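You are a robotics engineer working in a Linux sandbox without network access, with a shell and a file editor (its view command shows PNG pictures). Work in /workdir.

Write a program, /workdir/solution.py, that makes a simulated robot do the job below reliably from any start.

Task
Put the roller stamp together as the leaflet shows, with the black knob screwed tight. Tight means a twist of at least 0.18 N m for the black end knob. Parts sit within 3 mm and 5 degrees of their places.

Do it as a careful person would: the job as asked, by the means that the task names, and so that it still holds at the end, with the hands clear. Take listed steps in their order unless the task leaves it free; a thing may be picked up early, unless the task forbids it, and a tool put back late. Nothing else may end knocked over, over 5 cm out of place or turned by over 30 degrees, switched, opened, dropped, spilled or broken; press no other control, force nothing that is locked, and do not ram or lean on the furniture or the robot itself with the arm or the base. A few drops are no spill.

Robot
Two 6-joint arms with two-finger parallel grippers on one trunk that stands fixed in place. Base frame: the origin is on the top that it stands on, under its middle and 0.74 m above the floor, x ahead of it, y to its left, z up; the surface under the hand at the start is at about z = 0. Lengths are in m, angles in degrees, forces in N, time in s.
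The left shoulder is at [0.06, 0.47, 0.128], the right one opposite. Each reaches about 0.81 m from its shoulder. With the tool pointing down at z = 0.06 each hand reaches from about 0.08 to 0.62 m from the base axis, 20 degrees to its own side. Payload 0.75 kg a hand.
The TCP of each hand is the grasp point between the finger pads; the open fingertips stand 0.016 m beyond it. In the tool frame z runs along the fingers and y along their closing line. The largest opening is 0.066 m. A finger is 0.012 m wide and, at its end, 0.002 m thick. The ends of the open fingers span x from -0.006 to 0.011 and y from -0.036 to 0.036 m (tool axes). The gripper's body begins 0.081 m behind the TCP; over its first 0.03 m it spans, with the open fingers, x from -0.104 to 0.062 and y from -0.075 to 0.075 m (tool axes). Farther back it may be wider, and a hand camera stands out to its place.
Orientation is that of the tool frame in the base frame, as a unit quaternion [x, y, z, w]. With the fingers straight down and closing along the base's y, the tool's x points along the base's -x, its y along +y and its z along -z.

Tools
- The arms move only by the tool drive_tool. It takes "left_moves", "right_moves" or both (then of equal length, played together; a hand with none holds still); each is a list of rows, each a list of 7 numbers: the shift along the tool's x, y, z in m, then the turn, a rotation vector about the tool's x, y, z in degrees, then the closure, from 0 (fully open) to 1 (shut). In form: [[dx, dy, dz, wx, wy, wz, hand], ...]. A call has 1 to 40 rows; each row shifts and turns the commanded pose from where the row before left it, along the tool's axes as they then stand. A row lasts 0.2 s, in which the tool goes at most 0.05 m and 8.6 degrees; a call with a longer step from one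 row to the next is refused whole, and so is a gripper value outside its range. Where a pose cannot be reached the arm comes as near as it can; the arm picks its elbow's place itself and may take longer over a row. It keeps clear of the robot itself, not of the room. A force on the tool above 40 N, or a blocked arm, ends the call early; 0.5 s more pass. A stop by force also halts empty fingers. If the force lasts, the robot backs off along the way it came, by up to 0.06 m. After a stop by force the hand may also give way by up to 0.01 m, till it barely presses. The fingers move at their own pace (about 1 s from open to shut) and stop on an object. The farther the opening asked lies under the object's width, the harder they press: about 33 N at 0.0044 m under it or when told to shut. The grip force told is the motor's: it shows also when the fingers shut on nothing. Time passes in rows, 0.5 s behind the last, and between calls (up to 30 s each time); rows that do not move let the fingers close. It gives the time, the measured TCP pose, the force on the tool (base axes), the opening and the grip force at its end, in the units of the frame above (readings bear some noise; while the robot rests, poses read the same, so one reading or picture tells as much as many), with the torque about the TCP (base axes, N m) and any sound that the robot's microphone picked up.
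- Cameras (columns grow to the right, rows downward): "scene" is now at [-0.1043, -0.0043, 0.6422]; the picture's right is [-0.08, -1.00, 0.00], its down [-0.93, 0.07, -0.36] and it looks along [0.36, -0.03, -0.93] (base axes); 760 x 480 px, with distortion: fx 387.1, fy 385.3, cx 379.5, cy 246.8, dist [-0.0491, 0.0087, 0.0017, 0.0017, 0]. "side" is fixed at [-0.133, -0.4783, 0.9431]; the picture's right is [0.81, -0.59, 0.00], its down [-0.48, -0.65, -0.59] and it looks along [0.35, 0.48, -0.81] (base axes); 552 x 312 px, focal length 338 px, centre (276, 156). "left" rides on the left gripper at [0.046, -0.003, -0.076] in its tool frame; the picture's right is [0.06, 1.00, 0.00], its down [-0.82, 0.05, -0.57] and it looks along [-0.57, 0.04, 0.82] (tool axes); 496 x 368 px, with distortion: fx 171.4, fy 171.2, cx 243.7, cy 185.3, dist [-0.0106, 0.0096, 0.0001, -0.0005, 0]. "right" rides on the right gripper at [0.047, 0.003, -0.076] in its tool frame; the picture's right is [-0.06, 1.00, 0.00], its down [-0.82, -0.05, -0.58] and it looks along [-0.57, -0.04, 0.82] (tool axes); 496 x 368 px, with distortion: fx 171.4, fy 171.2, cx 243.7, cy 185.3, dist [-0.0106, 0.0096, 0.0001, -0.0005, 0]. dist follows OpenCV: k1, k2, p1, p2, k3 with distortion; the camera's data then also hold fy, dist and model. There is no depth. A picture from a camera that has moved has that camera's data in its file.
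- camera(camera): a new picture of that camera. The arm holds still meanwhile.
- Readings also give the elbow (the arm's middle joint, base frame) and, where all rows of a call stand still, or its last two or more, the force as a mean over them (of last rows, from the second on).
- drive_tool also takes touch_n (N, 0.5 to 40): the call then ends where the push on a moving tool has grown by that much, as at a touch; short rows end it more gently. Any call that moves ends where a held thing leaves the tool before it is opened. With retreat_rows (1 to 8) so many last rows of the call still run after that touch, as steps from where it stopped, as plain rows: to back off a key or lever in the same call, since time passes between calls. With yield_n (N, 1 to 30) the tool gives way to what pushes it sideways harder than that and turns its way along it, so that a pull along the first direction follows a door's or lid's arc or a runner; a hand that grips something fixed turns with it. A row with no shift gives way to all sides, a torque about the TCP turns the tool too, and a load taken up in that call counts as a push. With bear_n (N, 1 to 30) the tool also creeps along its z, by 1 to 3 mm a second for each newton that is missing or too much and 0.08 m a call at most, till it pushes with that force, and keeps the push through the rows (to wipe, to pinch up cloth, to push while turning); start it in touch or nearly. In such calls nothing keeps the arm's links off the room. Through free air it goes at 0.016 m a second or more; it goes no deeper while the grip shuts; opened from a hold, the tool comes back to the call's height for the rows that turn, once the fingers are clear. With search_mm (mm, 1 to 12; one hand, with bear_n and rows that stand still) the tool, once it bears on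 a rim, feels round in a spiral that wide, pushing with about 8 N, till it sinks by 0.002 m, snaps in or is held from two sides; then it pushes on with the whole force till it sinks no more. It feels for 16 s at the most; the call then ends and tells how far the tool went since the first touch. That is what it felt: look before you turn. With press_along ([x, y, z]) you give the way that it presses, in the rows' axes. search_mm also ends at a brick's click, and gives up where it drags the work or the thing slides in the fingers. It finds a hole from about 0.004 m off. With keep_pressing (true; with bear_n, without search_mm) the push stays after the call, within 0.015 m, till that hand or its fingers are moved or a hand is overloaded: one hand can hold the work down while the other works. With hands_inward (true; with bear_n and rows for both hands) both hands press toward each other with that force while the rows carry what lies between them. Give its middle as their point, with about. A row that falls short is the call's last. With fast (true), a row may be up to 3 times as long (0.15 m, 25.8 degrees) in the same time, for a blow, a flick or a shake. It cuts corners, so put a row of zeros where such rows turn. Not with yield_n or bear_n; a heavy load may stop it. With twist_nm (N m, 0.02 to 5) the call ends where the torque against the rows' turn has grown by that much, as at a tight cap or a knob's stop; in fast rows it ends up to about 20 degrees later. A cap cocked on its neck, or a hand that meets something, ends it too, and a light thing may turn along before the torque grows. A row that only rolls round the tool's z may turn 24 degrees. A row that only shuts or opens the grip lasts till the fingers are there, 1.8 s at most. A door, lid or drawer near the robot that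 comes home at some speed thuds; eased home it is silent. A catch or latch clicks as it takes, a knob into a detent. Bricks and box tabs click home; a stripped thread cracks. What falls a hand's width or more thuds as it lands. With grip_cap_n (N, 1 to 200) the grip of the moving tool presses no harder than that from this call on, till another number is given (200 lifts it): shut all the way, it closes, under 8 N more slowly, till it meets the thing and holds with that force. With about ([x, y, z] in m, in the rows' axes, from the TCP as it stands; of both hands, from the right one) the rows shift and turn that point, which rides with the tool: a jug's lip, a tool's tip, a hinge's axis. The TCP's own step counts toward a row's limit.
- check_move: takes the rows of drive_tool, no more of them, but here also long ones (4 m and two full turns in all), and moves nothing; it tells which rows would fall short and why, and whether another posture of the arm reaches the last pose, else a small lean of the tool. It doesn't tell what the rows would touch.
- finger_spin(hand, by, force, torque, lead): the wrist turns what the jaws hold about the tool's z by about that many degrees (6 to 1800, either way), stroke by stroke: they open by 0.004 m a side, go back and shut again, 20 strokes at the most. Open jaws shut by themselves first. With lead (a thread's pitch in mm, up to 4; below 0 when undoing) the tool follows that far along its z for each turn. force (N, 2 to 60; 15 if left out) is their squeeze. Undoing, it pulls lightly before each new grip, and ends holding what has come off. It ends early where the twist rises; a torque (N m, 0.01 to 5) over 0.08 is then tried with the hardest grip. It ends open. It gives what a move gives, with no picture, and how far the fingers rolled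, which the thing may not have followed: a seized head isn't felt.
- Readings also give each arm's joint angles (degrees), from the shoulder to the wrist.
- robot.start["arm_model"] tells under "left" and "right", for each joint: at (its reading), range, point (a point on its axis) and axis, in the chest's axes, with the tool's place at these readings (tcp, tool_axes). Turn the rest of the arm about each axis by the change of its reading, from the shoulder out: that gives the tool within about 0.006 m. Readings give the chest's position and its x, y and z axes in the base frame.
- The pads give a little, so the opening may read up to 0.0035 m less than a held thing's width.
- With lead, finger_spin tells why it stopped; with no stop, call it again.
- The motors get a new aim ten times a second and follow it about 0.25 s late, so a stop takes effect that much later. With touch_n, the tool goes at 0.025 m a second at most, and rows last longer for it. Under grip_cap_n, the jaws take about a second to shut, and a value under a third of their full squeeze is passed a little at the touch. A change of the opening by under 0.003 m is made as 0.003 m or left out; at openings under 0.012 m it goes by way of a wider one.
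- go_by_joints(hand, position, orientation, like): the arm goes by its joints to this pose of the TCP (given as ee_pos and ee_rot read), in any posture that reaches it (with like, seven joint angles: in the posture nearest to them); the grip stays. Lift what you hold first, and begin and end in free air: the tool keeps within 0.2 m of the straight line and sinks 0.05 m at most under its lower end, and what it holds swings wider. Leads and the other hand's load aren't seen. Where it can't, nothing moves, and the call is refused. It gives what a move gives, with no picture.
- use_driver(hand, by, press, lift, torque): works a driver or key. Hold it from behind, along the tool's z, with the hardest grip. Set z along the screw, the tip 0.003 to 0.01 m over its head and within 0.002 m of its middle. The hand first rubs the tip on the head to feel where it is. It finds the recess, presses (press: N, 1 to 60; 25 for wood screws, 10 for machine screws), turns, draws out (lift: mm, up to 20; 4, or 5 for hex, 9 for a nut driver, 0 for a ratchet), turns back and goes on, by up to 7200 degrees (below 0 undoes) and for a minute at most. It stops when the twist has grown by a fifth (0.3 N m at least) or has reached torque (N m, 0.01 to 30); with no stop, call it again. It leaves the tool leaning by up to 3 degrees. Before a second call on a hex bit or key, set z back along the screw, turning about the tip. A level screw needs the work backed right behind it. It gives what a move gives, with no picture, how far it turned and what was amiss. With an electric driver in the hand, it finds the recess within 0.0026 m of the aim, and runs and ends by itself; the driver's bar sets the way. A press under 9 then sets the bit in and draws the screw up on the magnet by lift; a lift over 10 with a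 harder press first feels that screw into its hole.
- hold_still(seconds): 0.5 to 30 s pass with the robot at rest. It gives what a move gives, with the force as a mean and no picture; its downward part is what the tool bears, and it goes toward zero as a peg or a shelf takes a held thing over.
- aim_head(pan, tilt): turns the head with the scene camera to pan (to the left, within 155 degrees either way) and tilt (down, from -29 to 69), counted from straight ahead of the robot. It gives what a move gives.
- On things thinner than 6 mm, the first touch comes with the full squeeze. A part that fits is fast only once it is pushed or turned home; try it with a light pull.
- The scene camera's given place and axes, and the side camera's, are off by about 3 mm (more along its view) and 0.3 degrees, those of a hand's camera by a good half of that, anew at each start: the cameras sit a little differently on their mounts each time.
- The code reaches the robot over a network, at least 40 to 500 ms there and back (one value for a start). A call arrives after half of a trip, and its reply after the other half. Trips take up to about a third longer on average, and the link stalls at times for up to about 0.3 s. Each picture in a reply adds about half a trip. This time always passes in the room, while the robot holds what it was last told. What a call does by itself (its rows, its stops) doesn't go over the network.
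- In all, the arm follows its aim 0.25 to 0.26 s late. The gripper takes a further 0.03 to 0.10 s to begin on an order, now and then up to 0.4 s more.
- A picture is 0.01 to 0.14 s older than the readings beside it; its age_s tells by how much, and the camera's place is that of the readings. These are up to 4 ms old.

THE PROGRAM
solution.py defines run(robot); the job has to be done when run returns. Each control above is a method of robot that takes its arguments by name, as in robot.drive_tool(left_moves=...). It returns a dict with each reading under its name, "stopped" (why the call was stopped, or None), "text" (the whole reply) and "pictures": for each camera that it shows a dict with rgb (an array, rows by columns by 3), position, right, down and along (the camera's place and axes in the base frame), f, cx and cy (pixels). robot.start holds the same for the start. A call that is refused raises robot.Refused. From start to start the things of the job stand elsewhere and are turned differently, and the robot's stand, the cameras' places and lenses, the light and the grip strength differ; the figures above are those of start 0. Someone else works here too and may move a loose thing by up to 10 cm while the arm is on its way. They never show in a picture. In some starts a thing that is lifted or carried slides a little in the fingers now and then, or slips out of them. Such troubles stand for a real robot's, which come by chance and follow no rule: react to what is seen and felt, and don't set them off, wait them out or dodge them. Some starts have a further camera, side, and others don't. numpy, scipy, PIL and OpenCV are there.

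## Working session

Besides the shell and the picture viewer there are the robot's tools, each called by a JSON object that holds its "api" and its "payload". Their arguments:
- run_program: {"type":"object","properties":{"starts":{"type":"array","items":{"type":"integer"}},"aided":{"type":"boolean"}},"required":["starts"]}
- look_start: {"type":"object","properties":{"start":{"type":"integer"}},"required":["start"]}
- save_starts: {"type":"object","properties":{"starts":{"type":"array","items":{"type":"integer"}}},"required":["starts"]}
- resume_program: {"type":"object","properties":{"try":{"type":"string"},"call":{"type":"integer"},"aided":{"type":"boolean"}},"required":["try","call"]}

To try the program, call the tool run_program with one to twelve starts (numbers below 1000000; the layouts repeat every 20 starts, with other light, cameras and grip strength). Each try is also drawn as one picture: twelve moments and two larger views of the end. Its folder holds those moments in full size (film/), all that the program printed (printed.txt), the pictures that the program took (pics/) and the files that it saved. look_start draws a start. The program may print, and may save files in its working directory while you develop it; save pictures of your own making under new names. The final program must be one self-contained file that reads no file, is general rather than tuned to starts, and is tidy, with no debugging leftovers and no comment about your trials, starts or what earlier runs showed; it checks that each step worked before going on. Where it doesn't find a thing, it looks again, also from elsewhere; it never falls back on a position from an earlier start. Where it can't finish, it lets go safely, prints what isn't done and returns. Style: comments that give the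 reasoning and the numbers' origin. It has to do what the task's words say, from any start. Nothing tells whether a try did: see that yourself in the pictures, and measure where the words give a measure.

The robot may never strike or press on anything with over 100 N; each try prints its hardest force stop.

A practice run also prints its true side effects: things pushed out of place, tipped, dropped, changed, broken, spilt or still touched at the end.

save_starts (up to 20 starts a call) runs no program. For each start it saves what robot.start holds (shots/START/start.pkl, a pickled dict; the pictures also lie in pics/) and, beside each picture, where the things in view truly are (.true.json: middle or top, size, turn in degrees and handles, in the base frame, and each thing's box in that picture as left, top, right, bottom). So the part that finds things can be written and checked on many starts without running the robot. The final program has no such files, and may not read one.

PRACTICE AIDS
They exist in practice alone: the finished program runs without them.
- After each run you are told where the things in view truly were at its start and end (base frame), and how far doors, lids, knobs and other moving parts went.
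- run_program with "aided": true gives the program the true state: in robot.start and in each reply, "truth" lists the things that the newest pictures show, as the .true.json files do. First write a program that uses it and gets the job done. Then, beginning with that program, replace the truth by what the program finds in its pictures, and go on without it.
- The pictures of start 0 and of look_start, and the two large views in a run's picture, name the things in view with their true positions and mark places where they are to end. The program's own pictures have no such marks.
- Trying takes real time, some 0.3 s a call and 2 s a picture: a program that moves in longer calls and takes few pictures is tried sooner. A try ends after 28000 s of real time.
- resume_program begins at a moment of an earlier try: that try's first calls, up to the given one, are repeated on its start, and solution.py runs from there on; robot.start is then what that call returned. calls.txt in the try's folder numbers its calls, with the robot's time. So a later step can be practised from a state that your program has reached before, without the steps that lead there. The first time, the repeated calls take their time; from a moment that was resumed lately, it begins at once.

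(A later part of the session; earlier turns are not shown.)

{"api": "run_program", "payload": {"starts": [0,4,17], "aided": true}}

```text
start 0: the program ran to its end; ended at 2046 s after 1315 calls; force stops 0; side effects: none; picture: runs/024_start0/film.png
truly, at the start (base frame, m): roller stamp body middle [0.267, 0.052, 0.036], turned -32.0 degrees; teal dot wheel middle [0.351, 0.267, 0.015], turned -30.0 degrees; white spacer middle [0.171, -0.209, 0.013], turned -77.0 degrees; yellow star wheel middle [0.267, 0.265, 0.015], turned 95.0 degrees; white spacer middle [0.185, -0.273, 0.013], turned -63.0 degrees; pink heart wheel middle [0.177, 0.303, 0.014], turned -147.0 degrees; side plate middle [0.297, -0.158, 0.019], turned 108.0 degrees; black end knob middle [0.294, -0.268, 0.017], turned -13.0 degrees; wheel board middle [0.268, 0.234, 0.005], turned -94.0 degrees; spacer board middle [0.242, -0.193, 0.009], turned -82.0 degrees; roller stamp leaflet middle [0.485, -0.017, 0.133], turned -88.0 degrees
truly, at the end (base frame, m): roller stamp body middle [0.21, 0.025, 0.036], turned -84.0 degrees; teal dot wheel middle [0.216, -0.024, 0.01], turned -23.0 degrees; white spacer middle [0.216, -0.023, 0.04], turned 5.0 degrees; yellow star wheel middle [0.216, -0.023, 0.03], turned -157.0 degrees; white spacer middle [0.216, -0.024, 0.02], turned -83.0 degrees; pink heart wheel middle [0.216, -0.023, 0.05], turned 168.0 degrees; side plate middle [0.213, 0.006, 0.059], turned 96.0 degrees; black end knob middle [0.216, -0.023, 0.07], turned 148.0 degrees; wheel board middle [0.268, 0.234, 0.005], turned -94.0 degrees; spacer board middle [0.242, -0.193, 0.009], turned -82.0 degrees
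d [-0.39 -0.16 -0.36  0.12 -0.03  0.01]
Mishap: the knob isn't tight on the side plate.
   find body 1.0 (array([214.77, -18.17]), np.float64(-84.00000000000003))
#### mark step 24 call 1223 time 1905.1
  [251] body body score 0.50 n 124 at [212.78 -20.62   0.  ] tilt 0.0 | err [2.68 2.2  0.  ] true tilt 0 yaw err -1.1 | moved [-3.07 -3.41  0.   -0.   -0.02 -2.23] | [0.58 0.62 0.83 0.2  0.18 0.33]
  [252] body body score 0.47 n 132 at [212.54 -20.64  -0.12] tilt 0.0 | err [ 2.45  2.19 -0.12] true tilt 0 yaw err -1.3 | moved [-0.23 -0.01 -0.12 -0.01  0.01 -0.14] | [0.58 0.6  0.81 0.2  0.18 0.33]
  [253] body body score 0.33 n 125 at [212.62 -21.38   0.45] tilt 0.0 | err [2.52 1.44 0.45] true tilt 0 yaw err -1.4 | moved [ 0.07 -0.75  0.57  0.03 -0.   -0.11] | [0.74 0.4  0.71 0.19 0.19 0.45]
  [254] body body score 0.31 n 137 at [213.49 -22.09   0.08] tilt 0.0 | err [3.4  0.73 0.08] true tilt 0 yaw err -0.6 | moved [ 0.88 -0.7  -0.37 -0.02 -0.    0.75] | [0.57 0.35 0.61 0.19 0.19 0.36]
  [255] knob knob score 0.39 n 86 at [209.74 -23.23  72.24] tilt 0.0 | err [-1.26 -0.23  2.24] true tilt 0 | moved [-3.75 -1.14 -0.07  0.04 -0.01 -0.02]
  [256] knob knob score 0.42 n 86 at [209.71 -22.88  72.05] tilt 0.0 | err [-1.29  0.12  2.05] true tilt 0 | moved [-0.03  0.35 -0.19 -0.02  0.04 -0.01]
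   stroke 4 stopped in row 2 (right hand): the torque grew by the amount asked; the commanded pose is now the measured one [0.12, 0.08, -0.36] [-1.2, -2.1, 2.6] [206.38 -24.87  85.81]
   tight: friction 0.09 [ 0.02  0.1   0.15  0.17  0.27  0.3   0.03  0.2   0.12  0.15 -0.21 -0.13 -0.09 -0.   -0.08 -0.    0.11  0.15  0.15 -0.09 -0.04 -0.01 -0.06 -0.    0.02] [0.03, -0.02, 0.08]
  [257] body body score 0.52 n 72 at [215.5  -22.43   0.16] tilt 0.0 | err [ 0.59 -0.69  0.16] true tilt 0 yaw err -0.1 | moved [ 2.01 -0.34  0.08  0.01  0.04  1.48] | [0.78 0.56 0.97 0.2  0.19 0.49]
  [258] body body score 0.53 n 62 at [215.96 -22.4    0.19] tilt 0.0 | err [ 1.05 -0.66  0.19] true tilt 0 yaw err 0.1 | moved [0.46 0.03 0.03 0.   0.   0.26] | [1.51 0.57 0.95 0.2  0.19 0.88]
  [259] seated side plate score 0.31 n 138 at [213.25   5.68  59.77] tilt 0.4 | err [ 0.25 -0.32  0.77] true tilt 0 yaw err -0.6 | moved [ 0.32 -0.34  0.08  0.35  0.04 -0.76]
  [260] seated knob score 0.38 n 86 at [215.36 -22.59  71.13] tilt 0.4 | err [-0.64  0.41  1.13] true tilt 0 | moved [-0.62 -0.18  0.94  0.39 -0.16 -0.03]
Done: the stamp is together, and the knob took 0.24 N m.
#### mark end call 1315 time 2045.7

start 4: the program ran to its end; ended at 1235 s after 750 calls; force stops 0; side effects: none; picture: runs/024_start4/film.png
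truly, at the start (base frame, m): roller stamp body middle [0.246, -0.053, 0.036], turned -19.0 degrees; teal dot wheel middle [0.208, 0.317, 0.015], turned 73.0 degrees; white spacer middle [0.34, -0.178, 0.013], turned 150.0 degrees; yellow star wheel middle [0.362, 0.213, 0.012], turned 166.0 degrees; white spacer middle [0.343, -0.23, 0.013], turned -175.0 degrees; pink heart wheel middle [0.209, 0.135, 0.012], turned 27.0 degrees; side plate middle [0.199, -0.191, 0.012], turned 108.0 degrees; black end knob middle [0.355, -0.301, 0.012], turned 71.0 degrees; roller stamp leaflet middle [0.498, -0.044, 0.133], turned -90.0 degrees; spacer board middle [0.268, -0.22, 0.009], turned -107.0 degrees; wheel board middle [0.263, 0.231, 0.005], turned -95.0 degrees
truly, at the end (base frame, m): roller stamp body middle [0.208, 0.002, 0.036], turned -88.0 degrees; teal dot wheel middle [0.21, -0.046, 0.01], turned 130.0 degrees; white spacer middle [0.21, -0.046, 0.02], turned -13.0 degrees; yellow star wheel middle [0.209, -0.045, 0.03], turned -36.0 degrees; white spacer middle [0.209, -0.045, 0.04], turned 166.0 degrees; pink heart wheel middle [0.21, -0.046, 0.05], turned -147.0 degrees; side plate middle [0.209, -0.017, 0.059], turned -88.0 degrees; black end knob middle [0.21, -0.046, 0.07], turned 28.0 degrees; wheel board middle [0.263, 0.231, 0.005], turned -95.0 degrees; spacer board middle [0.269, -0.219, 0.009], turned -107.0 degrees
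.  ]
   stroke 119 None [0.15, -0.11, 0.13] [0.8, 2.9, 0.2] [208.28 -42.96  84.72]
  [186] knob knob score 0.43 n 86 at [207.9  -44.86  71.36] tilt 0.1 | err [-1.1   1.14 -0.64] true tilt 0 | moved [-0.42 -1.44  0.03 -0.05 -0.06 -0.  ]
   stroke 119 None [0.04, -0.09, 0.12] [1.5, 4.3, 0.4] [208.81 -44.14  82.55]
  [187] knob knob score 0.44 n 86 at [208.62 -45.2   71.08] tilt 0.1 | err [-0.38  0.8   0.08] true tilt 0 | moved [-0.22 -0.99  0.05 -0.06  0.03 -0.  ]
   stroke 119 None [0.0, -0.03, 0.11] [0.1, -3.4, 0.8] [208.67 -43.85  83.18]
  [188] knob knob score 0.46 n 83 at [208.64 -44.72  70.7 ] tilt 0.1 | err [-0.36  1.28 -0.3 ] true tilt 0 | moved [-0.04 -0.78 -0.04 -0.13  0.02  0.  ]
   stroke 119 None [0.16, -0.2, 0.13] [0.2, 2.4, 0.0] [207.82 -43.94  82.97]
  [189] knob knob score 0.42 n 85 at [207.98 -45.07  70.35] tilt 0.0 | err [-1.02  0.93 -0.65] true tilt 0 | moved [ 0.17 -0.57 -0.03 -0.01  0.03 -0.01]
   stroke 120 None [0.14, -0.23, 0.16] [0.0, -2.5, 2.4] [208.28 -44.4   81.9 ]
  [190] knob knob score 0.45 n 86 at [207.88 -44.84  70.03] tilt 0.0 | err [-1.12  1.16  0.03] true tilt 0 | moved [-0.5  -0.26  0.01 -0.02  0.01 -0.01]
   stroke 119 None [-0.24, -0.16, 0.13] [1.5, 3.7, 0.2] [210.18 -44.71  84.22]
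  [191] knob knob score 0.43 n 86 at [210.29 -44.03  70.06] tilt 0.1 | err [-0.71  1.97 -0.94] true tilt 1 | moved [ 0.1  -0.57  0.37 -0.03  0.04 -0.  ]
   stroke 32 stopped in row 4 (right hand): the torque grew by the amount asked; the commanded pose is now the measured one [0.12, 0.0, -0.34] [-0.5, -1.2, 0.0] [209.97 -43.92  80.96]
   tight: friction 0.11 [0.11 0.19 0.16 0.15 0.12 0.1  0.06 0.06 0.18 0.23 0.23 0.29 0.31] [0.04, 0.04, -0.14]
  [192] body body score 0.60 n 60 at [211.09 -43.95   0.1 ] tilt 0.1 | err [1.45 1.02 0.1 ] true tilt 0 yaw err 1.6 | moved [-3.12  1.06  0.05  0.    0.06  0.78] | [2.05 0.63 0.96 0.2  0.19 1.22]
  [193] body body score 0.59 n 60 at [211.   -43.94   0.09] tilt 0.1 | err [1.36 1.03 0.09] true tilt 0 yaw err 1.6 | moved [-0.09  0.01 -0.01  0.   -0.   -0.06] | [1.57 0.57 0.93 0.2  0.19 0.93]
  [194] seated side plate score 0.31 n 138 at [208.7  -14.92  57.88] tilt 1.0 | err [-0.3   2.08 -1.12] true tilt 0 yaw err 1.1 | moved [-0.59  0.48 -1.71  0.98 -0.05 -0.47]
  [195] seated knob score 0.32 n 86 at [210.16 -43.97  67.25] tilt 0.7 | err [ 0.16  2.03 -2.75] true tilt 0 | moved [-0.91 -0.02 -2.84  0.36 -0.63  0.02]
Done: the stamp is together, and the knob took 0.28 N m.
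#### mark end call 750 time 1234.4

start 17: the program ran to its end; ended at 1319 s after 859 calls; force stops 0; side effects: none; picture: runs/024_start17/film.png
truly, at the start (base frame, m): roller stamp body middle [0.177, -0.089, 0.036], turned -141.0 degrees; teal dot wheel middle [0.235, 0.106, 0.015], turned -105.0 degrees; white spacer middle [0.212, -0.235, 0.013], turned -91.0 degrees; yellow star wheel middle [0.129, 0.089, 0.012], turned -101.0 degrees; white spacer middle [0.222, -0.296, 0.013], turned -12.0 degrees; pink heart wheel middle [0.13, 0.203, 0.015], turned -141.0 degrees; side plate middle [0.22, -0.224, 0.02], turned -68.0 degrees; black end knob middle [0.285, -0.346, 0.017], turned -111.0 degrees; spacer board middle [0.223, -0.285, 0.009], turned -91.0 degrees; wheel board middle [0.205, 0.19, 0.005], turned -90.0 degrees
truly, at the end (base frame, m): roller stamp body middle [0.207, -0.006, 0.036], turned -92.0 degrees; teal dot wheel middle [0.206, -0.054, 0.01], turned 96.0 degrees; yellow star wheel middle [0.205, -0.054, 0.03], turned 95.0 degrees; white spacer middle [0.205, -0.054, 0.02], turned -18.0 degrees; pink heart wheel middle [0.205, -0.054, 0.05], turned 18.0 degrees; side plate middle [0.207, -0.025, 0.059], turned -92.0 degrees; black end knob middle [0.205, -0.054, 0.07], turned 114.0 degrees; spacer board middle [0.226, -0.285, 0.009], turned -91.0 degrees; wheel board middle [0.205, 0.19, 0.005], turned -90.0 degrees; roller stamp leaflet middle [0.459, -0.049, 0.133], turned -90.0 degrees
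-0.05  0.    0.03 -0.01]
   stroke 119 None [0.23, -0.04, 0.13] [-2.0, -6.8, -0.5] [204.48 -56.21  84.05]
  [226] knob knob score 0.36 n 86 at [204.25 -55.91  71.68] tilt 0.1 | err [ 0.25  0.09 -0.32] true tilt 1 | moved [-0.16 -0.59 -0.13  0.03  0.14 -0.  ]
   stroke 119 None [0.17, -0.11, 0.13] [-2.1, -7.0, -0.1] [205.47 -55.99  83.56]
  [227] knob knob score 0.36 n 86 at [205.25 -55.46  71.25] tilt 0.1 | err [ 0.25 -0.46  0.25] true tilt 1 | moved [-0.19 -0.28 -0.1  -0.1   0.04 -0.01]
   stroke 119 None [0.05, 0.09, 0.13] [2.7, 3.5, 0.3] [203.8  -55.15  83.35]
  [228] knob knob score 0.36 n 86 at [203.93 -55.51  70.93] tilt 0.0 | err [ 0.93  0.49 -0.07] true tilt 1 | moved [ 0.15 -0.14  0.01 -0.03  0.03 -0.  ]
   stroke 120 None [0.03, 0.08, 0.15] [2.4, 4.3, -0.6] [203.48 -55.31  83.65]
  [229] knob knob score 0.38 n 86 at [203.41 -55.97  70.65] tilt 0.0 | err [ 0.41  0.03 -0.35] true tilt 1 | moved [-0.06 -0.13  0.05 -0.03  0.03  0.  ]
   stroke 120 None [-0.02, 0.11, 0.08] [2.4, 4.2, -0.2] [203.11 -55.61  83.88]
  [230] knob knob score 0.37 n 86 at [202.85 -55.98  70.45] tilt 0.0 | err [-0.15  0.02  0.45] true tilt 1 | moved [-0.27 -0.58  0.14 -0.   -0.04 -0.  ]
   stroke 120 None [0.08, -0.04, 0.11] [-1.7, -5.1, -1.3] [205.19 -55.84  81.27]
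  [231] knob knob score 0.33 n 86 at [205.11 -55.18  70.08] tilt 0.0 | err [ 1.11 -0.18  0.08] true tilt 0 | moved [-0.02 -1.19 -0.04 -0.    0.   -0.01]
   stroke 26 stopped in row 3 (right hand): the torque grew by the amount asked; the commanded pose is now the measured one [-0.07, -0.03, -0.08] [0.5, 4.5, 3.0] [205.61 -54.96  81.64]
   tight: friction 0.09 [0.07 0.05 0.13 0.23 0.28 0.29] [-0.18, 0.0, -0.23]
  [232] body body score 0.59 n 56 at [207.83 -55.13   0.05] tilt 0.1 | err [ 2.47 -2.16  0.05] true tilt 0 yaw err 1.3 | moved [ 0.    0.43 -0.14  0.01  0.07 -0.21] | [2.2  0.63 0.97 0.2  0.19 1.27]
  [233] body body score 0.59 n 55 at [207.83 -55.12   0.04] tilt 0.1 | err [ 2.47 -2.15  0.04] true tilt 0 yaw err 1.3 | moved [-0.    0.   -0.   -0.   -0.   -0.01] | [1.66 0.58 0.93 0.2  0.19 0.96]
  [234] seated side plate score 0.29 n 138 at [207.8  -26.19  58.55] tilt 1.4 | err [ 0.8  -1.19 -0.45] true tilt 0 yaw err 0.4 | moved [-0.44  0.34 -1.    1.41  0.23 -0.92]
  [235] seated knob score 0.33 n 86 at [206.74 -54.92  68.84] tilt 1.2 | err [ 1.74 -0.92 -1.16] true tilt 0 | moved [-1.16  0.22 -1.21  0.36 -1.24 -0.08]
Done: the stamp is together, and the knob took 0.26 N m.
#### mark end call 859 time 1319.2
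```

```bash
cd /workdir; for s in 0 4 17; do echo "=== $s"; grep -nE "Mishap|Looking|Done|Not done|####|peck|tight|calibrated|grip:" runs/024_start$s/printed.txt | cut -c1-200; done
```

```text
=== 0
24:calibrated left 10 0.062 [ 2.    0.38 -0.9  -5.76 -1.5  -0.31] [ 0.   -0.76 -0.82 -0.37 -0.18 -0.  ]
40:calibrated right 11 0.063 [-1.61  0.13 -0.31  2.37  2.27  3.63] [ 0.    0.58 -0.2  -0.6  -0.51  0.  ]
41:#### mark step 0 call 44 time 106.5
44:   grip: cost 0.07 tilt 0 open 0.0494 in hand 0
53:#### mark step 1 call 74 time 148.7
58:   grip: cost 0.51 tilt 1 open 0.058800000000000005 in hand 0
64:#### mark put teal wheel 2 call 98 time 185.6
70:   peck 0 gate 72.0 aside [0. 0.] from [ 0.4  0.1 76.   0.2  0. ] to [-1.1  0.6 64.2  0.3 -0.1] [1.4, -4.6, 2.3]
75:   peck 0 gate 57.0 aside [0. 0.] from [ 0.4  0.  59.5 -0.   0.1] to [ 1.1  0.4 56.2 -0.5 -0.2] [2.0, -6.4, 12.7]
78:   peck 1 gate 57.0 aside [-0.  0.] from [-0.  -0.  59.8 -0.   0. ] to [-0.9 -0.4 50.8  0.3 -0. ] [0.9, -2.0, 3.6]
84:#### mark step 3 call 140 time 237.8
99:   grip: cost 0.56 tilt 0 open 0.0412 in hand 0
105:#### mark put first spacer 4 call 165 time 284.2
111:   peck 0 gate 72.0 aside [0. 0.] from [-0.8  0.1 74.9  0.1 -0.2] to [ 0.3 -0.1 67.5  0.2 -0. ] [-0.6, 1.0, 2.8]
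116:   peck 0 gate 57.0 aside [0. 0.] from [-0.2  0.1 60.7  0.  -0.1] to [-0.2 -0.5 50.8 -0.1  0. ] [-0.7, 1.4, 2.4]
122:#### mark step 5 call 192 time 320.4
126:   grip: cost 0.46 tilt 0 open 0.058800000000000005 in hand 0
132:#### mark put yellow wheel 6 call 222 time 367.3
138:   peck 0 gate 72.0 aside [0. 0.] from [ 0.4  0.5 76.2 -0.1 -0. ] to [ 0.2 -0.1 66.   0.1  0.2] [1.6, -2.7, 3.2]
143:   peck 0 gate 57.0 aside [0. 0.] from [ 0.1  0.6 59.3 -0.1  0.1] to [-0.2  0.8 55.7 -0.2 -0.1] [1.8, -1.9, 8.5]
146:   peck 1 gate 57.0 aside [-0.  0.] from [-0.3 -0.1 61.4  0.1  0. ] to [ 2.1  1.2 56.1 -0.5  0.1] [1.8, -5.4, 11.5]
149:   peck 2 gate 57.0 aside [ 0.06 -0.7 ] from [-0.9 -0.7 61.2  0.3  0.1] to [ 0.1 -0.3 55.8 -0.1  0. ] [-0.2, 2.6, 5.9]
152:   peck 3 gate 57.0 aside [0.43 0.56] from [ 0.2  1.  60.6 -0.1 -0. ] to [ 0.6  0.7 56.2 -0.4 -0. ] [1.9, -2.5, 12.8]
155:   peck 4 gate 57.0 aside [-0.69 -0.12] from [-0.7 -1.  59.6 -0.   0. ] to [-0.5 -0.  52.3 -0.1  0.1] [0.3, -2.0, 3.8]
161:#### mark step 7 call 291 time 454.8
167:   grip: cost 0.54 tilt 1 open 0.0412 in hand 0
173:#### mark put second spacer 8 call 314 time 492.3
179:   peck 0 gate 72.0 aside [0. 0.] from [ 0.1 -0.2 73.5  0.   0.1] to [-0.   1.  66.7 -0.1 -0.2] [0.8, 1.3, 2.5]
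184:   peck 0 gate 57.0 aside [0. 0.] from [-0.   1.  59.9 -0.  -0.2] to [-2.   1.  57.9  0.6 -0.3] [1.4, 2.1, 13.3]
187:   peck 1 gate 57.0 aside [-0.  0.] from [ 1.1 -0.3 58.9 -0.3  0.1] to [ 0.6 -0.7 49.2 -0.1  0.2] [0.9, 3.5, 1.9]
193:#### mark step 9 call 356 time 551.6
197:   grip: cost 0.39 tilt 20 open 0.058800000000000005 in hand 0
203:#### mark put pink wheel 10 call 379 time 596.0
209:   peck 0 gate 72.0 aside [0. 0.] from [-0.3  0.3 75.1  0.1  0.3] to [ 1.2  1.3 67.6 -0.3 -0.1] [1.5, -1.5, 2.6]
214:   peck 0 gate 57.0 aside [0. 0.] from [ 0.   0.1 59.6  0.1 -0.1] to [ 0.8 -0.9 52.2 -0.2  0.1] [1.0, -2.8, 2.4]
220:#### mark step 11 call 404 time 627.5
224:   grip: cost 0.73 tilt 10 open 0.044800000000000006 in hand 0
230:#### mark put side plate 12 call 430 time 668.0
235:   peck 0 gate 72.0 aside [0. 0.] from [ 0.5  0.1 74.1 -0.1 -0.1] to [-0.5 -0.5 66.9  0.1  0.1] [0.4, 1.7, 2.7]
239:   peck 0 gate 63.7 aside [0. 0.] from [-0.   0.1 66.6  0.2  0.1] to [ 1.5  0.  57.1 -0.3  0.1] [-0.9, -3.2, 2.9]
248:#### mark step 13 call 457 time 701.5
252:   grip: cost 0.19 tilt 3 open 0.0388 in hand 0
258:#### mark put knob 14 call 482 time 736.2
263:   peck 0 gate 72.0 aside [0. 0.] from [ 0.3  0.5 76.4  0.2 -0.1] to [ 0.8  0.8 73.7  0.2 -0.3] [1.8, 1.4, 14.8]
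265:   peck 1 gate 72.0 aside [-0.  0.] from [ 0.1  0.2 75.9  0.1 -0.1] to [ 0.3 -0.3 69.6  0.1 -0. ] [0.6, 1.9, 8.2]
270:#### mark step 15 call 510 time 773.8
314:   tight: friction 0.11 [0.21 0.18 0.17 0.18 0.09 0.07 0.08 0.15 0.21 0.25 0.26 0.29] [-0.08, -0.01, -0.15]
319:Mishap: the knob isn't tight on the side plate.
321:#### mark step 16 call 694 time 1105.6
329:   tight: friction 0.10 [0.34 0.35 0.41] [0.0, 0.1, -0.19]
334:Mishap: the knob isn't tight on the side plate.
336:#### mark step 17 call 761 time 1204.6
344:   tight: friction 0.09 [0.42 0.42] [0.1, 0.14, -0.11]
349:Mishap: the knob isn't tight on the side plate.
351:#### mark step 18 call 820 time 1294.7
359:   tight: friction 0.10 [0.28 0.33 0.37] [-0.05, 0.03, -0.19]
364:Mishap: the knob isn't tight on the side plate.
366:#### mark step 19 call 878 time 1384.2
374:   tight: friction 0.10 [0.2  0.25 0.29 0.34] [-0.06, -0.03, -0.18]
379:Mishap: the knob isn't tight on the side plate.
381:#### mark step 20 call 941 time 1480.2
389:   tight: friction 0.10 [0.16 0.22 0.36 0.45] [0.06, 0.2, -0.16]
394:Mishap: the knob isn't tight on the side plate.
396:#### mark step 21 call 1012 time 1584.8
404:   tight: friction 0.11 [ 0.18  0.03 -0.02  0.09  0.09  0.17  0.2   0.3   0.3 ] [-0.09, 0.0, -0.2]
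409:Mishap: the knob isn't tight on the side plate.
411:#### mark step 22 call 1081 time 1692.0
419:   tight: friction 0.09 [0.16 0.18 0.14 0.14 0.08 0.15 0.28 0.43] [-0.02, 0.15, -0.17]
424:Mishap: the knob isn't tight on the side plate.
426:#### mark step 23 call 1155 time 1801.2
434:   tight: friction 0.09 [ 0.2   0.12  0.16 -0.09  0.01  0.13  0.16  0.28  0.34  0.44] [-0.06, 0.09, -0.23]
439:Mishap: the knob isn't tight on the side plate.
441:#### mark step 24 call 1223 time 1905.1
449:   tight: friction 0.09 [ 0.02  0.1   0.15  0.17  0.27  0.3   0.03  0.2   0.12  0.15 -0.21 -0.13 -0.09 -0.   -0.08 -0.    0.11  0.15  0.15 -0.09 -0.04 -0.01 -0.06 -0.    0.02] [0.03, -0.02, 0.08]
454:Done: the stamp is together, and the knob took 0.24 N m.
455:#### mark end call 1315 time 2045.7
=== 4
24:calibrated left 10 0.034 [-0.05 -0.23 -0.1   1.63 -0.61  0.27] [-0.   -0.11 -0.17 -0.23 -0.22  0.  ]
40:calibrated right 10 0.056 [-0.85 -0.36 -0.15  3.74  0.12  0.69] [ 0.    0.35  0.16 -0.43  0.3  -0.  ]
41:#### mark step 0 call 44 time 109.9
44:   grip: cost 0.07 tilt 0 open 0.0494 in hand 0
53:#### mark step 1 call 68 time 147.0
57:   grip: cost 0.49 tilt 1 open 0.058800000000000005 in hand 0
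63:#### mark put teal wheel 2 call 88 time 180.5
69:   peck 0 gate 72.0 aside [0. 0.] from [ 1.1  0.4 76.5 -0.2  0. ] to [-0.1  0.6 67.8 -0.1 -0.1] [1.2, -1.5, 1.9]
74:   peck 0 gate 57.0 aside [0. 0.] from [-0.   0.1 58.9  0.   0.1] to [-0.   0.7 52.1 -0.1 -0.1] [0.4, -1.4, 3.8]
80:#### mark step 3 call 121 time 224.9
85:   grip: cost 0.37 tilt 1 open 0.0412 in hand 0
91:#### mark put first spacer 4 call 146 time 270.0
102:   peck 0 gate 72.0 aside [0. 0.] from [ 0.3  0.1 74.4 -0.2 -0. ] to [-0.6 -0.  66.3 -0.3 -0. ] [-0.1, -0.9, 3.1]
107:   peck 0 gate 57.0 aside [0. 0.] from [ 0.2  0.1 60.7 -0.1 -0. ] to [-1.2  1.9 56.   0.6 -0. ] [0.6, 3.0, 10.9]
110:   peck 1 gate 57.0 aside [-0.  0.] from [-0.   0.3 60.6  0.1 -0.1] to [-1.   0.6 55.6  0.2 -0.1] [0.2, -0.8, 7.0]
113:   peck 2 gate 57.0 aside [ 0.06 -0.7 ] from [-0.5 -0.7 59.6  0.2 -0.1] to [-0.3 -0.7 51.6  0.1  0. ] [0.2, 1.0, 2.8]
119:#### mark step 5 call 192 time 331.8
123:   grip: cost 1.29 tilt 16 open 0.058800000000000005 in hand 0
129:#### mark put yellow wheel 6 call 219 time 383.4
135:   peck 0 gate 72.0 aside [0. 0.] from [-0.4 -0.1 74.3  0.4  0.1] to [ 0.1 -0.1 66.2 -0.  -0.1] [4.2, -13.5, -0.4]
140:   peck 0 gate 57.0 aside [0. 0.] from [ 0.  -0.2 60.  -0.1 -0.2] to [ 0.7 -0.5 56.7 -0.4 -0. ] [-0.4, -3.5, 7.8]
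143:   peck 1 gate 57.0 aside [-0.  0.] from [ 0.4 -0.2 60.5 -0.1  0.1] to [ 1.   0.7 57.2 -0.4 -0.2] [-0.7, 2.1, 7.2]
146:   peck 2 gate 57.0 aside [ 0.06 -0.7 ] from [-0.2 -0.4 60.1  0.1  0. ] to [-0.1 -0.4 56.3  0.1 -0.1] [-1.0, 0.0, 8.5]
149:   peck 3 gate 57.0 aside [0.43 0.56] from [ 0.3  0.6 59.8 -0.  -0.1] to [ 0.8 -0.1 56.4 -0.2  0.1] [-0.6, -3.6, 8.6]
152:   peck 4 gate 57.0 aside [-0.69 -0.12] from [-0.8  0.2 60.4 -0.1 -0.2] to [-0.9 -0.8 52.9 -0.3 -0. ] [-0.6, 2.5, 1.2]
158:#### mark step 7 call 277 time 458.6
163:   grip: cost 0.36 tilt 0 open 0.0412 in hand 0
169:#### mark put second spacer 8 call 311 time 510.7
175:   peck 0 gate 72.0 aside [0. 0.] from [ 0.4  0.2 75.4  0.1  0.1] to [ 0.5  0.8 67.2 -0.1 -0. ] [0.8, -0.5, 3.0]
180:   peck 0 gate 57.0 aside [0. 0.] from [ 0.  -0.1 60.4 -0.1  0.1] to [-0.2  1.6 55.7  0.1 -0.3] [-0.6, -0.9, 10.7]
183:   peck 1 gate 57.0 aside [-0.  0.] from [ 0.2 -0.2 60.1 -0.2 -0.1] to [-0.9 -0.4 54.8  0.3  0. ] [-1.0, 1.2, 8.4]
188:   peck 2 gate 57.0 aside [ 0.06 -0.7 ] from [ 0.3 -0.3 59.7 -0.1 -0.1] to [ 0.4 -0.6 51.5 -0.3  0. ] [-0.7, 0.2, 3.1]
194:#### mark step 9 call 346 time 553.1
198:   grip: cost 0.35 tilt 17 open 0.058800000000000005 in hand 0
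204:#### mark put pink wheel 10 call 367 time 591.1
210:   peck 0 gate 72.0 aside [0. 0.] from [-0.2 -0.3 74.3  0.2  0.1] to [ 0.7  1.3 67.6 -0.3 -0.1] [1.7, -3.5, 3.0]
215:   peck 0 gate 57.0 aside [0. 0.] from [-1.   0.4 58.   0.3  0.1] to [ 0.3  0.8 56.3 -0.2 -0.2] [2.3, -4.7, 10.3]
218:   peck 1 gate 57.0 aside [-0.  0.] from [-0.2  0.2 60.8 -0.2 -0.1] to [ 0.2  0.5 56.7 -0.2 -0.2] [0.6, 0.2, 9.3]
221:   peck 2 gate 57.0 aside [ 0.06 -0.7 ] from [ 0.3 -0.2 60.  -0.3 -0.1] to [ 0.3 -0.8 51.2  0.3 -0.1] [-1.5, 5.9, 0.4]
230:#### mark step 11 call 410 time 647.2
234:   grip: cost 1.03 tilt 1 open 0.044800000000000006 in hand 0
240:#### mark put side plate 12 call 431 time 685.0
245:   peck 0 gate 72.0 aside [0. 0.] from [ 0.2  0.5 75.2  0.   0. ] to [-0.7 -1.  65.2 -0.2 -0.2] [0.7, 0.5, 2.0]
249:   peck 0 gate 63.7 aside [0. 0.] from [ 0.4 -0.  67.1 -0.1  0.1] to [-0.1 -0.9 56.9 -0.2 -0.1] [0.9, 1.1, 1.8]
255:#### mark step 13 call 456 time 719.5
259:   grip: cost 3.42 tilt 15 open 0.0388 in hand 75
265:#### mark put knob 14 call 478 time 755.3
267:#### mark step 15 call 486 time 769.3
276:   grip: cost 0.35 tilt 5 open 0.0388 in hand 0
278:Mishap: the knob is no longer where it was.
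281:#### mark step 16 call 507 time 812.6
285:   grip: cost 5.47 tilt 44 open 0.0388 in hand 128
291:#### mark put knob 17 call 525 time 843.0
293:#### mark step 18 call 531 time 852.6
297:   grip: cost 0.32 tilt 1 open 0.0388 in hand 0
303:#### mark put knob 19 call 551 time 881.6
308:   peck 0 gate 72.0 aside [0. 0.] from [ 0.3 -0.3 74.5 -0.2 -0.1] to [ 0.6 -0.6 67.9 -0.1  0.1] [-0.1, 1.2, 7.3]
313:#### mark step 20 call 569 time 906.3
357:   tight: friction 0.11 [0.11 0.19 0.16 0.15 0.12 0.1  0.06 0.06 0.18 0.23 0.23 0.29 0.31] [0.04, 0.04, -0.14]
362:Done: the stamp is together, and the knob took 0.28 N m.
363:#### mark end call 750 time 1234.4
=== 17
24:calibrated left 9 0.056 [-0.11  0.16 -0.   -1.38  1.69 -1.62] [-0.    0.22  0.3  -0.86 -0.1   0.  ]
40:calibrated right 7 0.042 [-0.4   0.25 -0.55 -0.25  1.17 -1.08] [ 0.   -0.08 -0.03 -0.01  0.09  0.  ]
41:#### mark step 0 call 44 time 97.8
44:   grip: cost 0.07 tilt 0 open 0.0494 in hand 0
53:#### mark step 1 call 68 time 129.2
57:   grip: cost 0.59 tilt 0 open 0.058800000000000005 in hand 0
63:#### mark put teal wheel 2 call 89 time 163.6
69:   peck 0 gate 72.0 aside [0. 0.] from [-0.2  0.4 75.2  0.1 -0. ] to [ 0.   0.3 64.7 -0.1 -0. ] [4.8, -12.8, 0.6]
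74:   peck 0 gate 57.0 aside [0. 0.] from [ 0.8  0.5 58.4 -0.1 -0.3] to [ 1.1  0.4 57.8 -0.6 -0.3] [0.8, -3.0, 8.2]
77:   peck 1 gate 57.0 aside [-0.  0.] from [-0.3 -0.4 60.1  0.1  0.1] to [ 1.  -0.3 53.5 -0.2  0.1] [0.9, -1.4, 3.7]
83:#### mark step 3 call 132 time 213.7
89:   grip: cost 0.41 tilt 1 open 0.0412 in hand 0
95:#### mark put first spacer 4 call 151 time 244.5
101:   peck 0 gate 72.0 aside [0. 0.] from [ 0.  -0.2 75.  -0.3  0.2] to [-0.7 -0.4 66.1  0.3 -0.1] [0.1, 1.2, 3.3]
106:   peck 0 gate 57.0 aside [0. 0.] from [ 0.3 -0.4 59.5 -0.   0.1] to [-0.4  0.2 53.8  0.1  0.1] [-0.4, 0.6, 3.3]
112:#### mark step 5 call 176 time 274.2
116:   grip: cost 0.24 tilt 16 open 0.058800000000000005 in hand 0
122:#### mark put yellow wheel 6 call 196 time 309.4
128:   peck 0 gate 72.0 aside [0. 0.] from [ 0.2 -0.3 75.2  0.1  0.1] to [ 1.6 -0.3 71.2 -0.3  0. ] [3.9, -11.7, 1.7]
131:   peck 1 gate 72.0 aside [-0.  0.] from [-0.1 -0.  74.9 -0.   0.1] to [ 0.3  0.3 63.9  0.2  0.1] [0.4, -2.6, 2.8]
136:   peck 0 gate 57.0 aside [0. 0.] from [ 0.3 -0.3 60.1 -0.1  0. ] to [-0.3  0.2 50.9 -0.1 -0. ] [0.1, -2.1, 3.7]
142:#### mark step 7 call 230 time 350.3
157:Looking for something in the way: the right hand finds no room near [ 0.35 -0.12  0.02].
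161:   grip: cost 0.11 tilt 1 open 0.044800000000000006 in hand 0
168:#### mark step 8 call 275 time 429.8
181:   grip: cost 0.52 tilt 1 open 0.0412 in hand 0
187:#### mark put second spacer 9 call 299 time 478.7
193:   peck 0 gate 72.0 aside [0. 0.] from [-0.2  0.  75.8  0.1 -0.2] to [ 0.3  0.1 67.3  0.2  0. ] [-0.2, 1.0, 3.2]
198:   peck 0 gate 57.0 aside [0. 0.] from [-0.2  0.  60.5 -0.1 -0.1] to [-0.8  1.1 57.1  0.5  0. ] [0.5, 2.5, 12.1]
201:   peck 1 gate 57.0 aside [-0.  0.] from [-0.1 -0.4 60.6  0.   0.1] to [-1.7  1.1 56.8  0.3 -0.2] [-0.9, 0.0, 12.8]
204:   peck 2 gate 57.0 aside [ 0.06 -0.7 ] from [-0.  -0.5 59.6 -0.  -0. ] to [-0.  -0.2 51.1 -0.1  0. ] [-0.1, -0.8, 2.5]
210:#### mark step 10 call 336 time 517.9
214:   grip: cost 0.60 tilt 0 open 0.058800000000000005 in hand 0
220:#### mark put pink wheel 11 call 363 time 557.7
226:   peck 0 gate 72.0 aside [0. 0.] from [ 0.3  0.4 75.1 -0.   0. ] to [-1.7 -0.4 62.3  0.2  0.1] [1.3, -5.5, 1.5]
231:   peck 0 gate 57.0 aside [0. 0.] from [-0.5  0.6 60.2  0.1 -0. ] to [ 1.1  0.2 58.1 -0.5 -0. ] [1.8, -6.3, 13.1]
234:   peck 1 gate 57.0 aside [-0.  0.] from [-0.4  0.9 60.1 -0.1  0.2] to [ 0.5  1.9 57.7 -0.3 -0.1] [2.2, -6.0, 12.6]
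237:   peck 2 gate 57.0 aside [ 0.06 -0.7 ] from [-0.  -0.8 61.1  0.2  0.2] to [ 0.4 -1.5 50.5 -0.1  0. ] [0.2, -1.6, 2.7]
243:#### mark step 12 call 415 time 612.8
247:   grip: cost 0.91 tilt 1 open 0.044800000000000006 in hand 0
253:#### mark put side plate 13 call 435 time 642.7
254:Mishap: the right hand was stopped: stopped in row 11 (right hand): the held thing left the tool; the commanded pose is now the measured one.
258:#### mark step 14 call 444 time 659.5
262:Looking for something in the way: the right hand finds no room near [ 0.27 -0.07  0.01].
272:   grip: cost 0.26 tilt 1 open 0.0388 in hand 0
279:#### mark step 15 call 489 time 732.9
283:Looking for something in the way: the right hand finds no room near [ 0.27 -0.07  0.01].
284:#### mark step 16 call 497 time 749.5
288:Looking for something in the way: the right hand finds no room near [ 0.28 -0.07  0.01].
289:#### mark step 17 call 503 time 762.6
293:Looking for something in the way: the right hand finds no room near [ 0.28 -0.07  0.01].
294:#### mark step 18 call 507 time 767.0
298:Looking for something in the way: the right hand finds no room near [ 0.28 -0.07  0.01].
299:#### mark step 19 call 511 time 772.5
303:Looking for something in the way: the right hand finds no room near [ 0.28 -0.07  0.01].
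304:#### mark step 20 call 515 time 777.8
308:Looking for something in the way: the right hand finds no room near [ 0.28 -0.07  0.01].
309:#### mark step 21 call 519 time 783.6
313:Looking for something in the way: the right hand finds no room near [ 0.28 -0.07  0.01].
314:#### mark step 22 call 523 time 789.0
318:Looking for something in the way: the right hand finds no room near [ 0.28 -0.07  0.01].
319:#### mark step 23 call 527 time 794.4
323:Looking for something in the way: the right hand finds no room near [ 0.28 -0.07  0.01].
324:#### mark step 24 call 531 time 800.0
328:Looking for something in the way: the right hand finds no room near [ 0.28 -0.07  0.01].
329:#### mark step 25 call 535 time 805.5
333:Looking for something in the way: the right hand finds no room near [ 0.28 -0.07  0.01].
334:#### mark step 26 call 539 time 810.9
338:Looking for something in the way: the right hand finds no room near [ 0.28 -0.07  0.01].
339:#### mark step 27 call 543 time 816.5
343:   grip: cost 3.80 tilt 16 open 0.0388 in hand 15
349:#### mark put side plate 28 call 571 time 853.5
353:Mishap: the right hand was stopped: stopped in row 1 (right hand): the held thing left the tool; the commanded pose is now the measured one.
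359:Mishap: the side plate isn't in its place.
363:#### mark step 29 call 591 time 888.2
367:   grip: cost 1.01 tilt 0 open 0.044800000000000006 in hand 0
373:#### mark put side plate 30 call 616 time 925.0
374:Mishap: the right hand was stopped: stopped in row 12 (right hand): the held thing left the tool; the commanded pose is now the measured one.
378:#### mark step 31 call 625 time 939.6
382:   grip: cost 0.86 tilt 0 open 0.044800000000000006 in hand 0
388:#### mark put side plate 32 call 643 time 968.1
393:   peck 0 gate 72.0 aside [0. 0.] from [-0.  -0.  76.   0.1  0.1] to [-0.7  0.4 65.2 -0.2  0.1] [1.1, -0.2, 2.6]
397:   peck 0 gate 63.7 aside [0. 0.] from [-0.3 -0.1 67.5  0.1  0.1] to [ 0.6  0.3 56.9  0.1 -0.1] [1.2, 1.2, 3.5]
403:#### mark step 33 call 664 time 997.9
407:   grip: cost 0.29 tilt 3 open 0.0388 in hand 0
413:#### mark put knob 34 call 686 time 1026.0
418:   peck 0 gate 72.0 aside [0. 0.] from [ 0.2 -0.3 74.6  0.1 -0.1] to [-0.4 -0.4 67.7  0.4  0.3] [0.1, 0.8, 7.0]
423:#### mark step 35 call 700 time 1046.5
467:   tight: friction 0.09 [0.07 0.05 0.13 0.23 0.28 0.29] [-0.18, 0.0, -0.23]
472:Done: the stamp is together, and the knob took 0.26 N m.
473:#### mark end call 859 time 1319.2
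```

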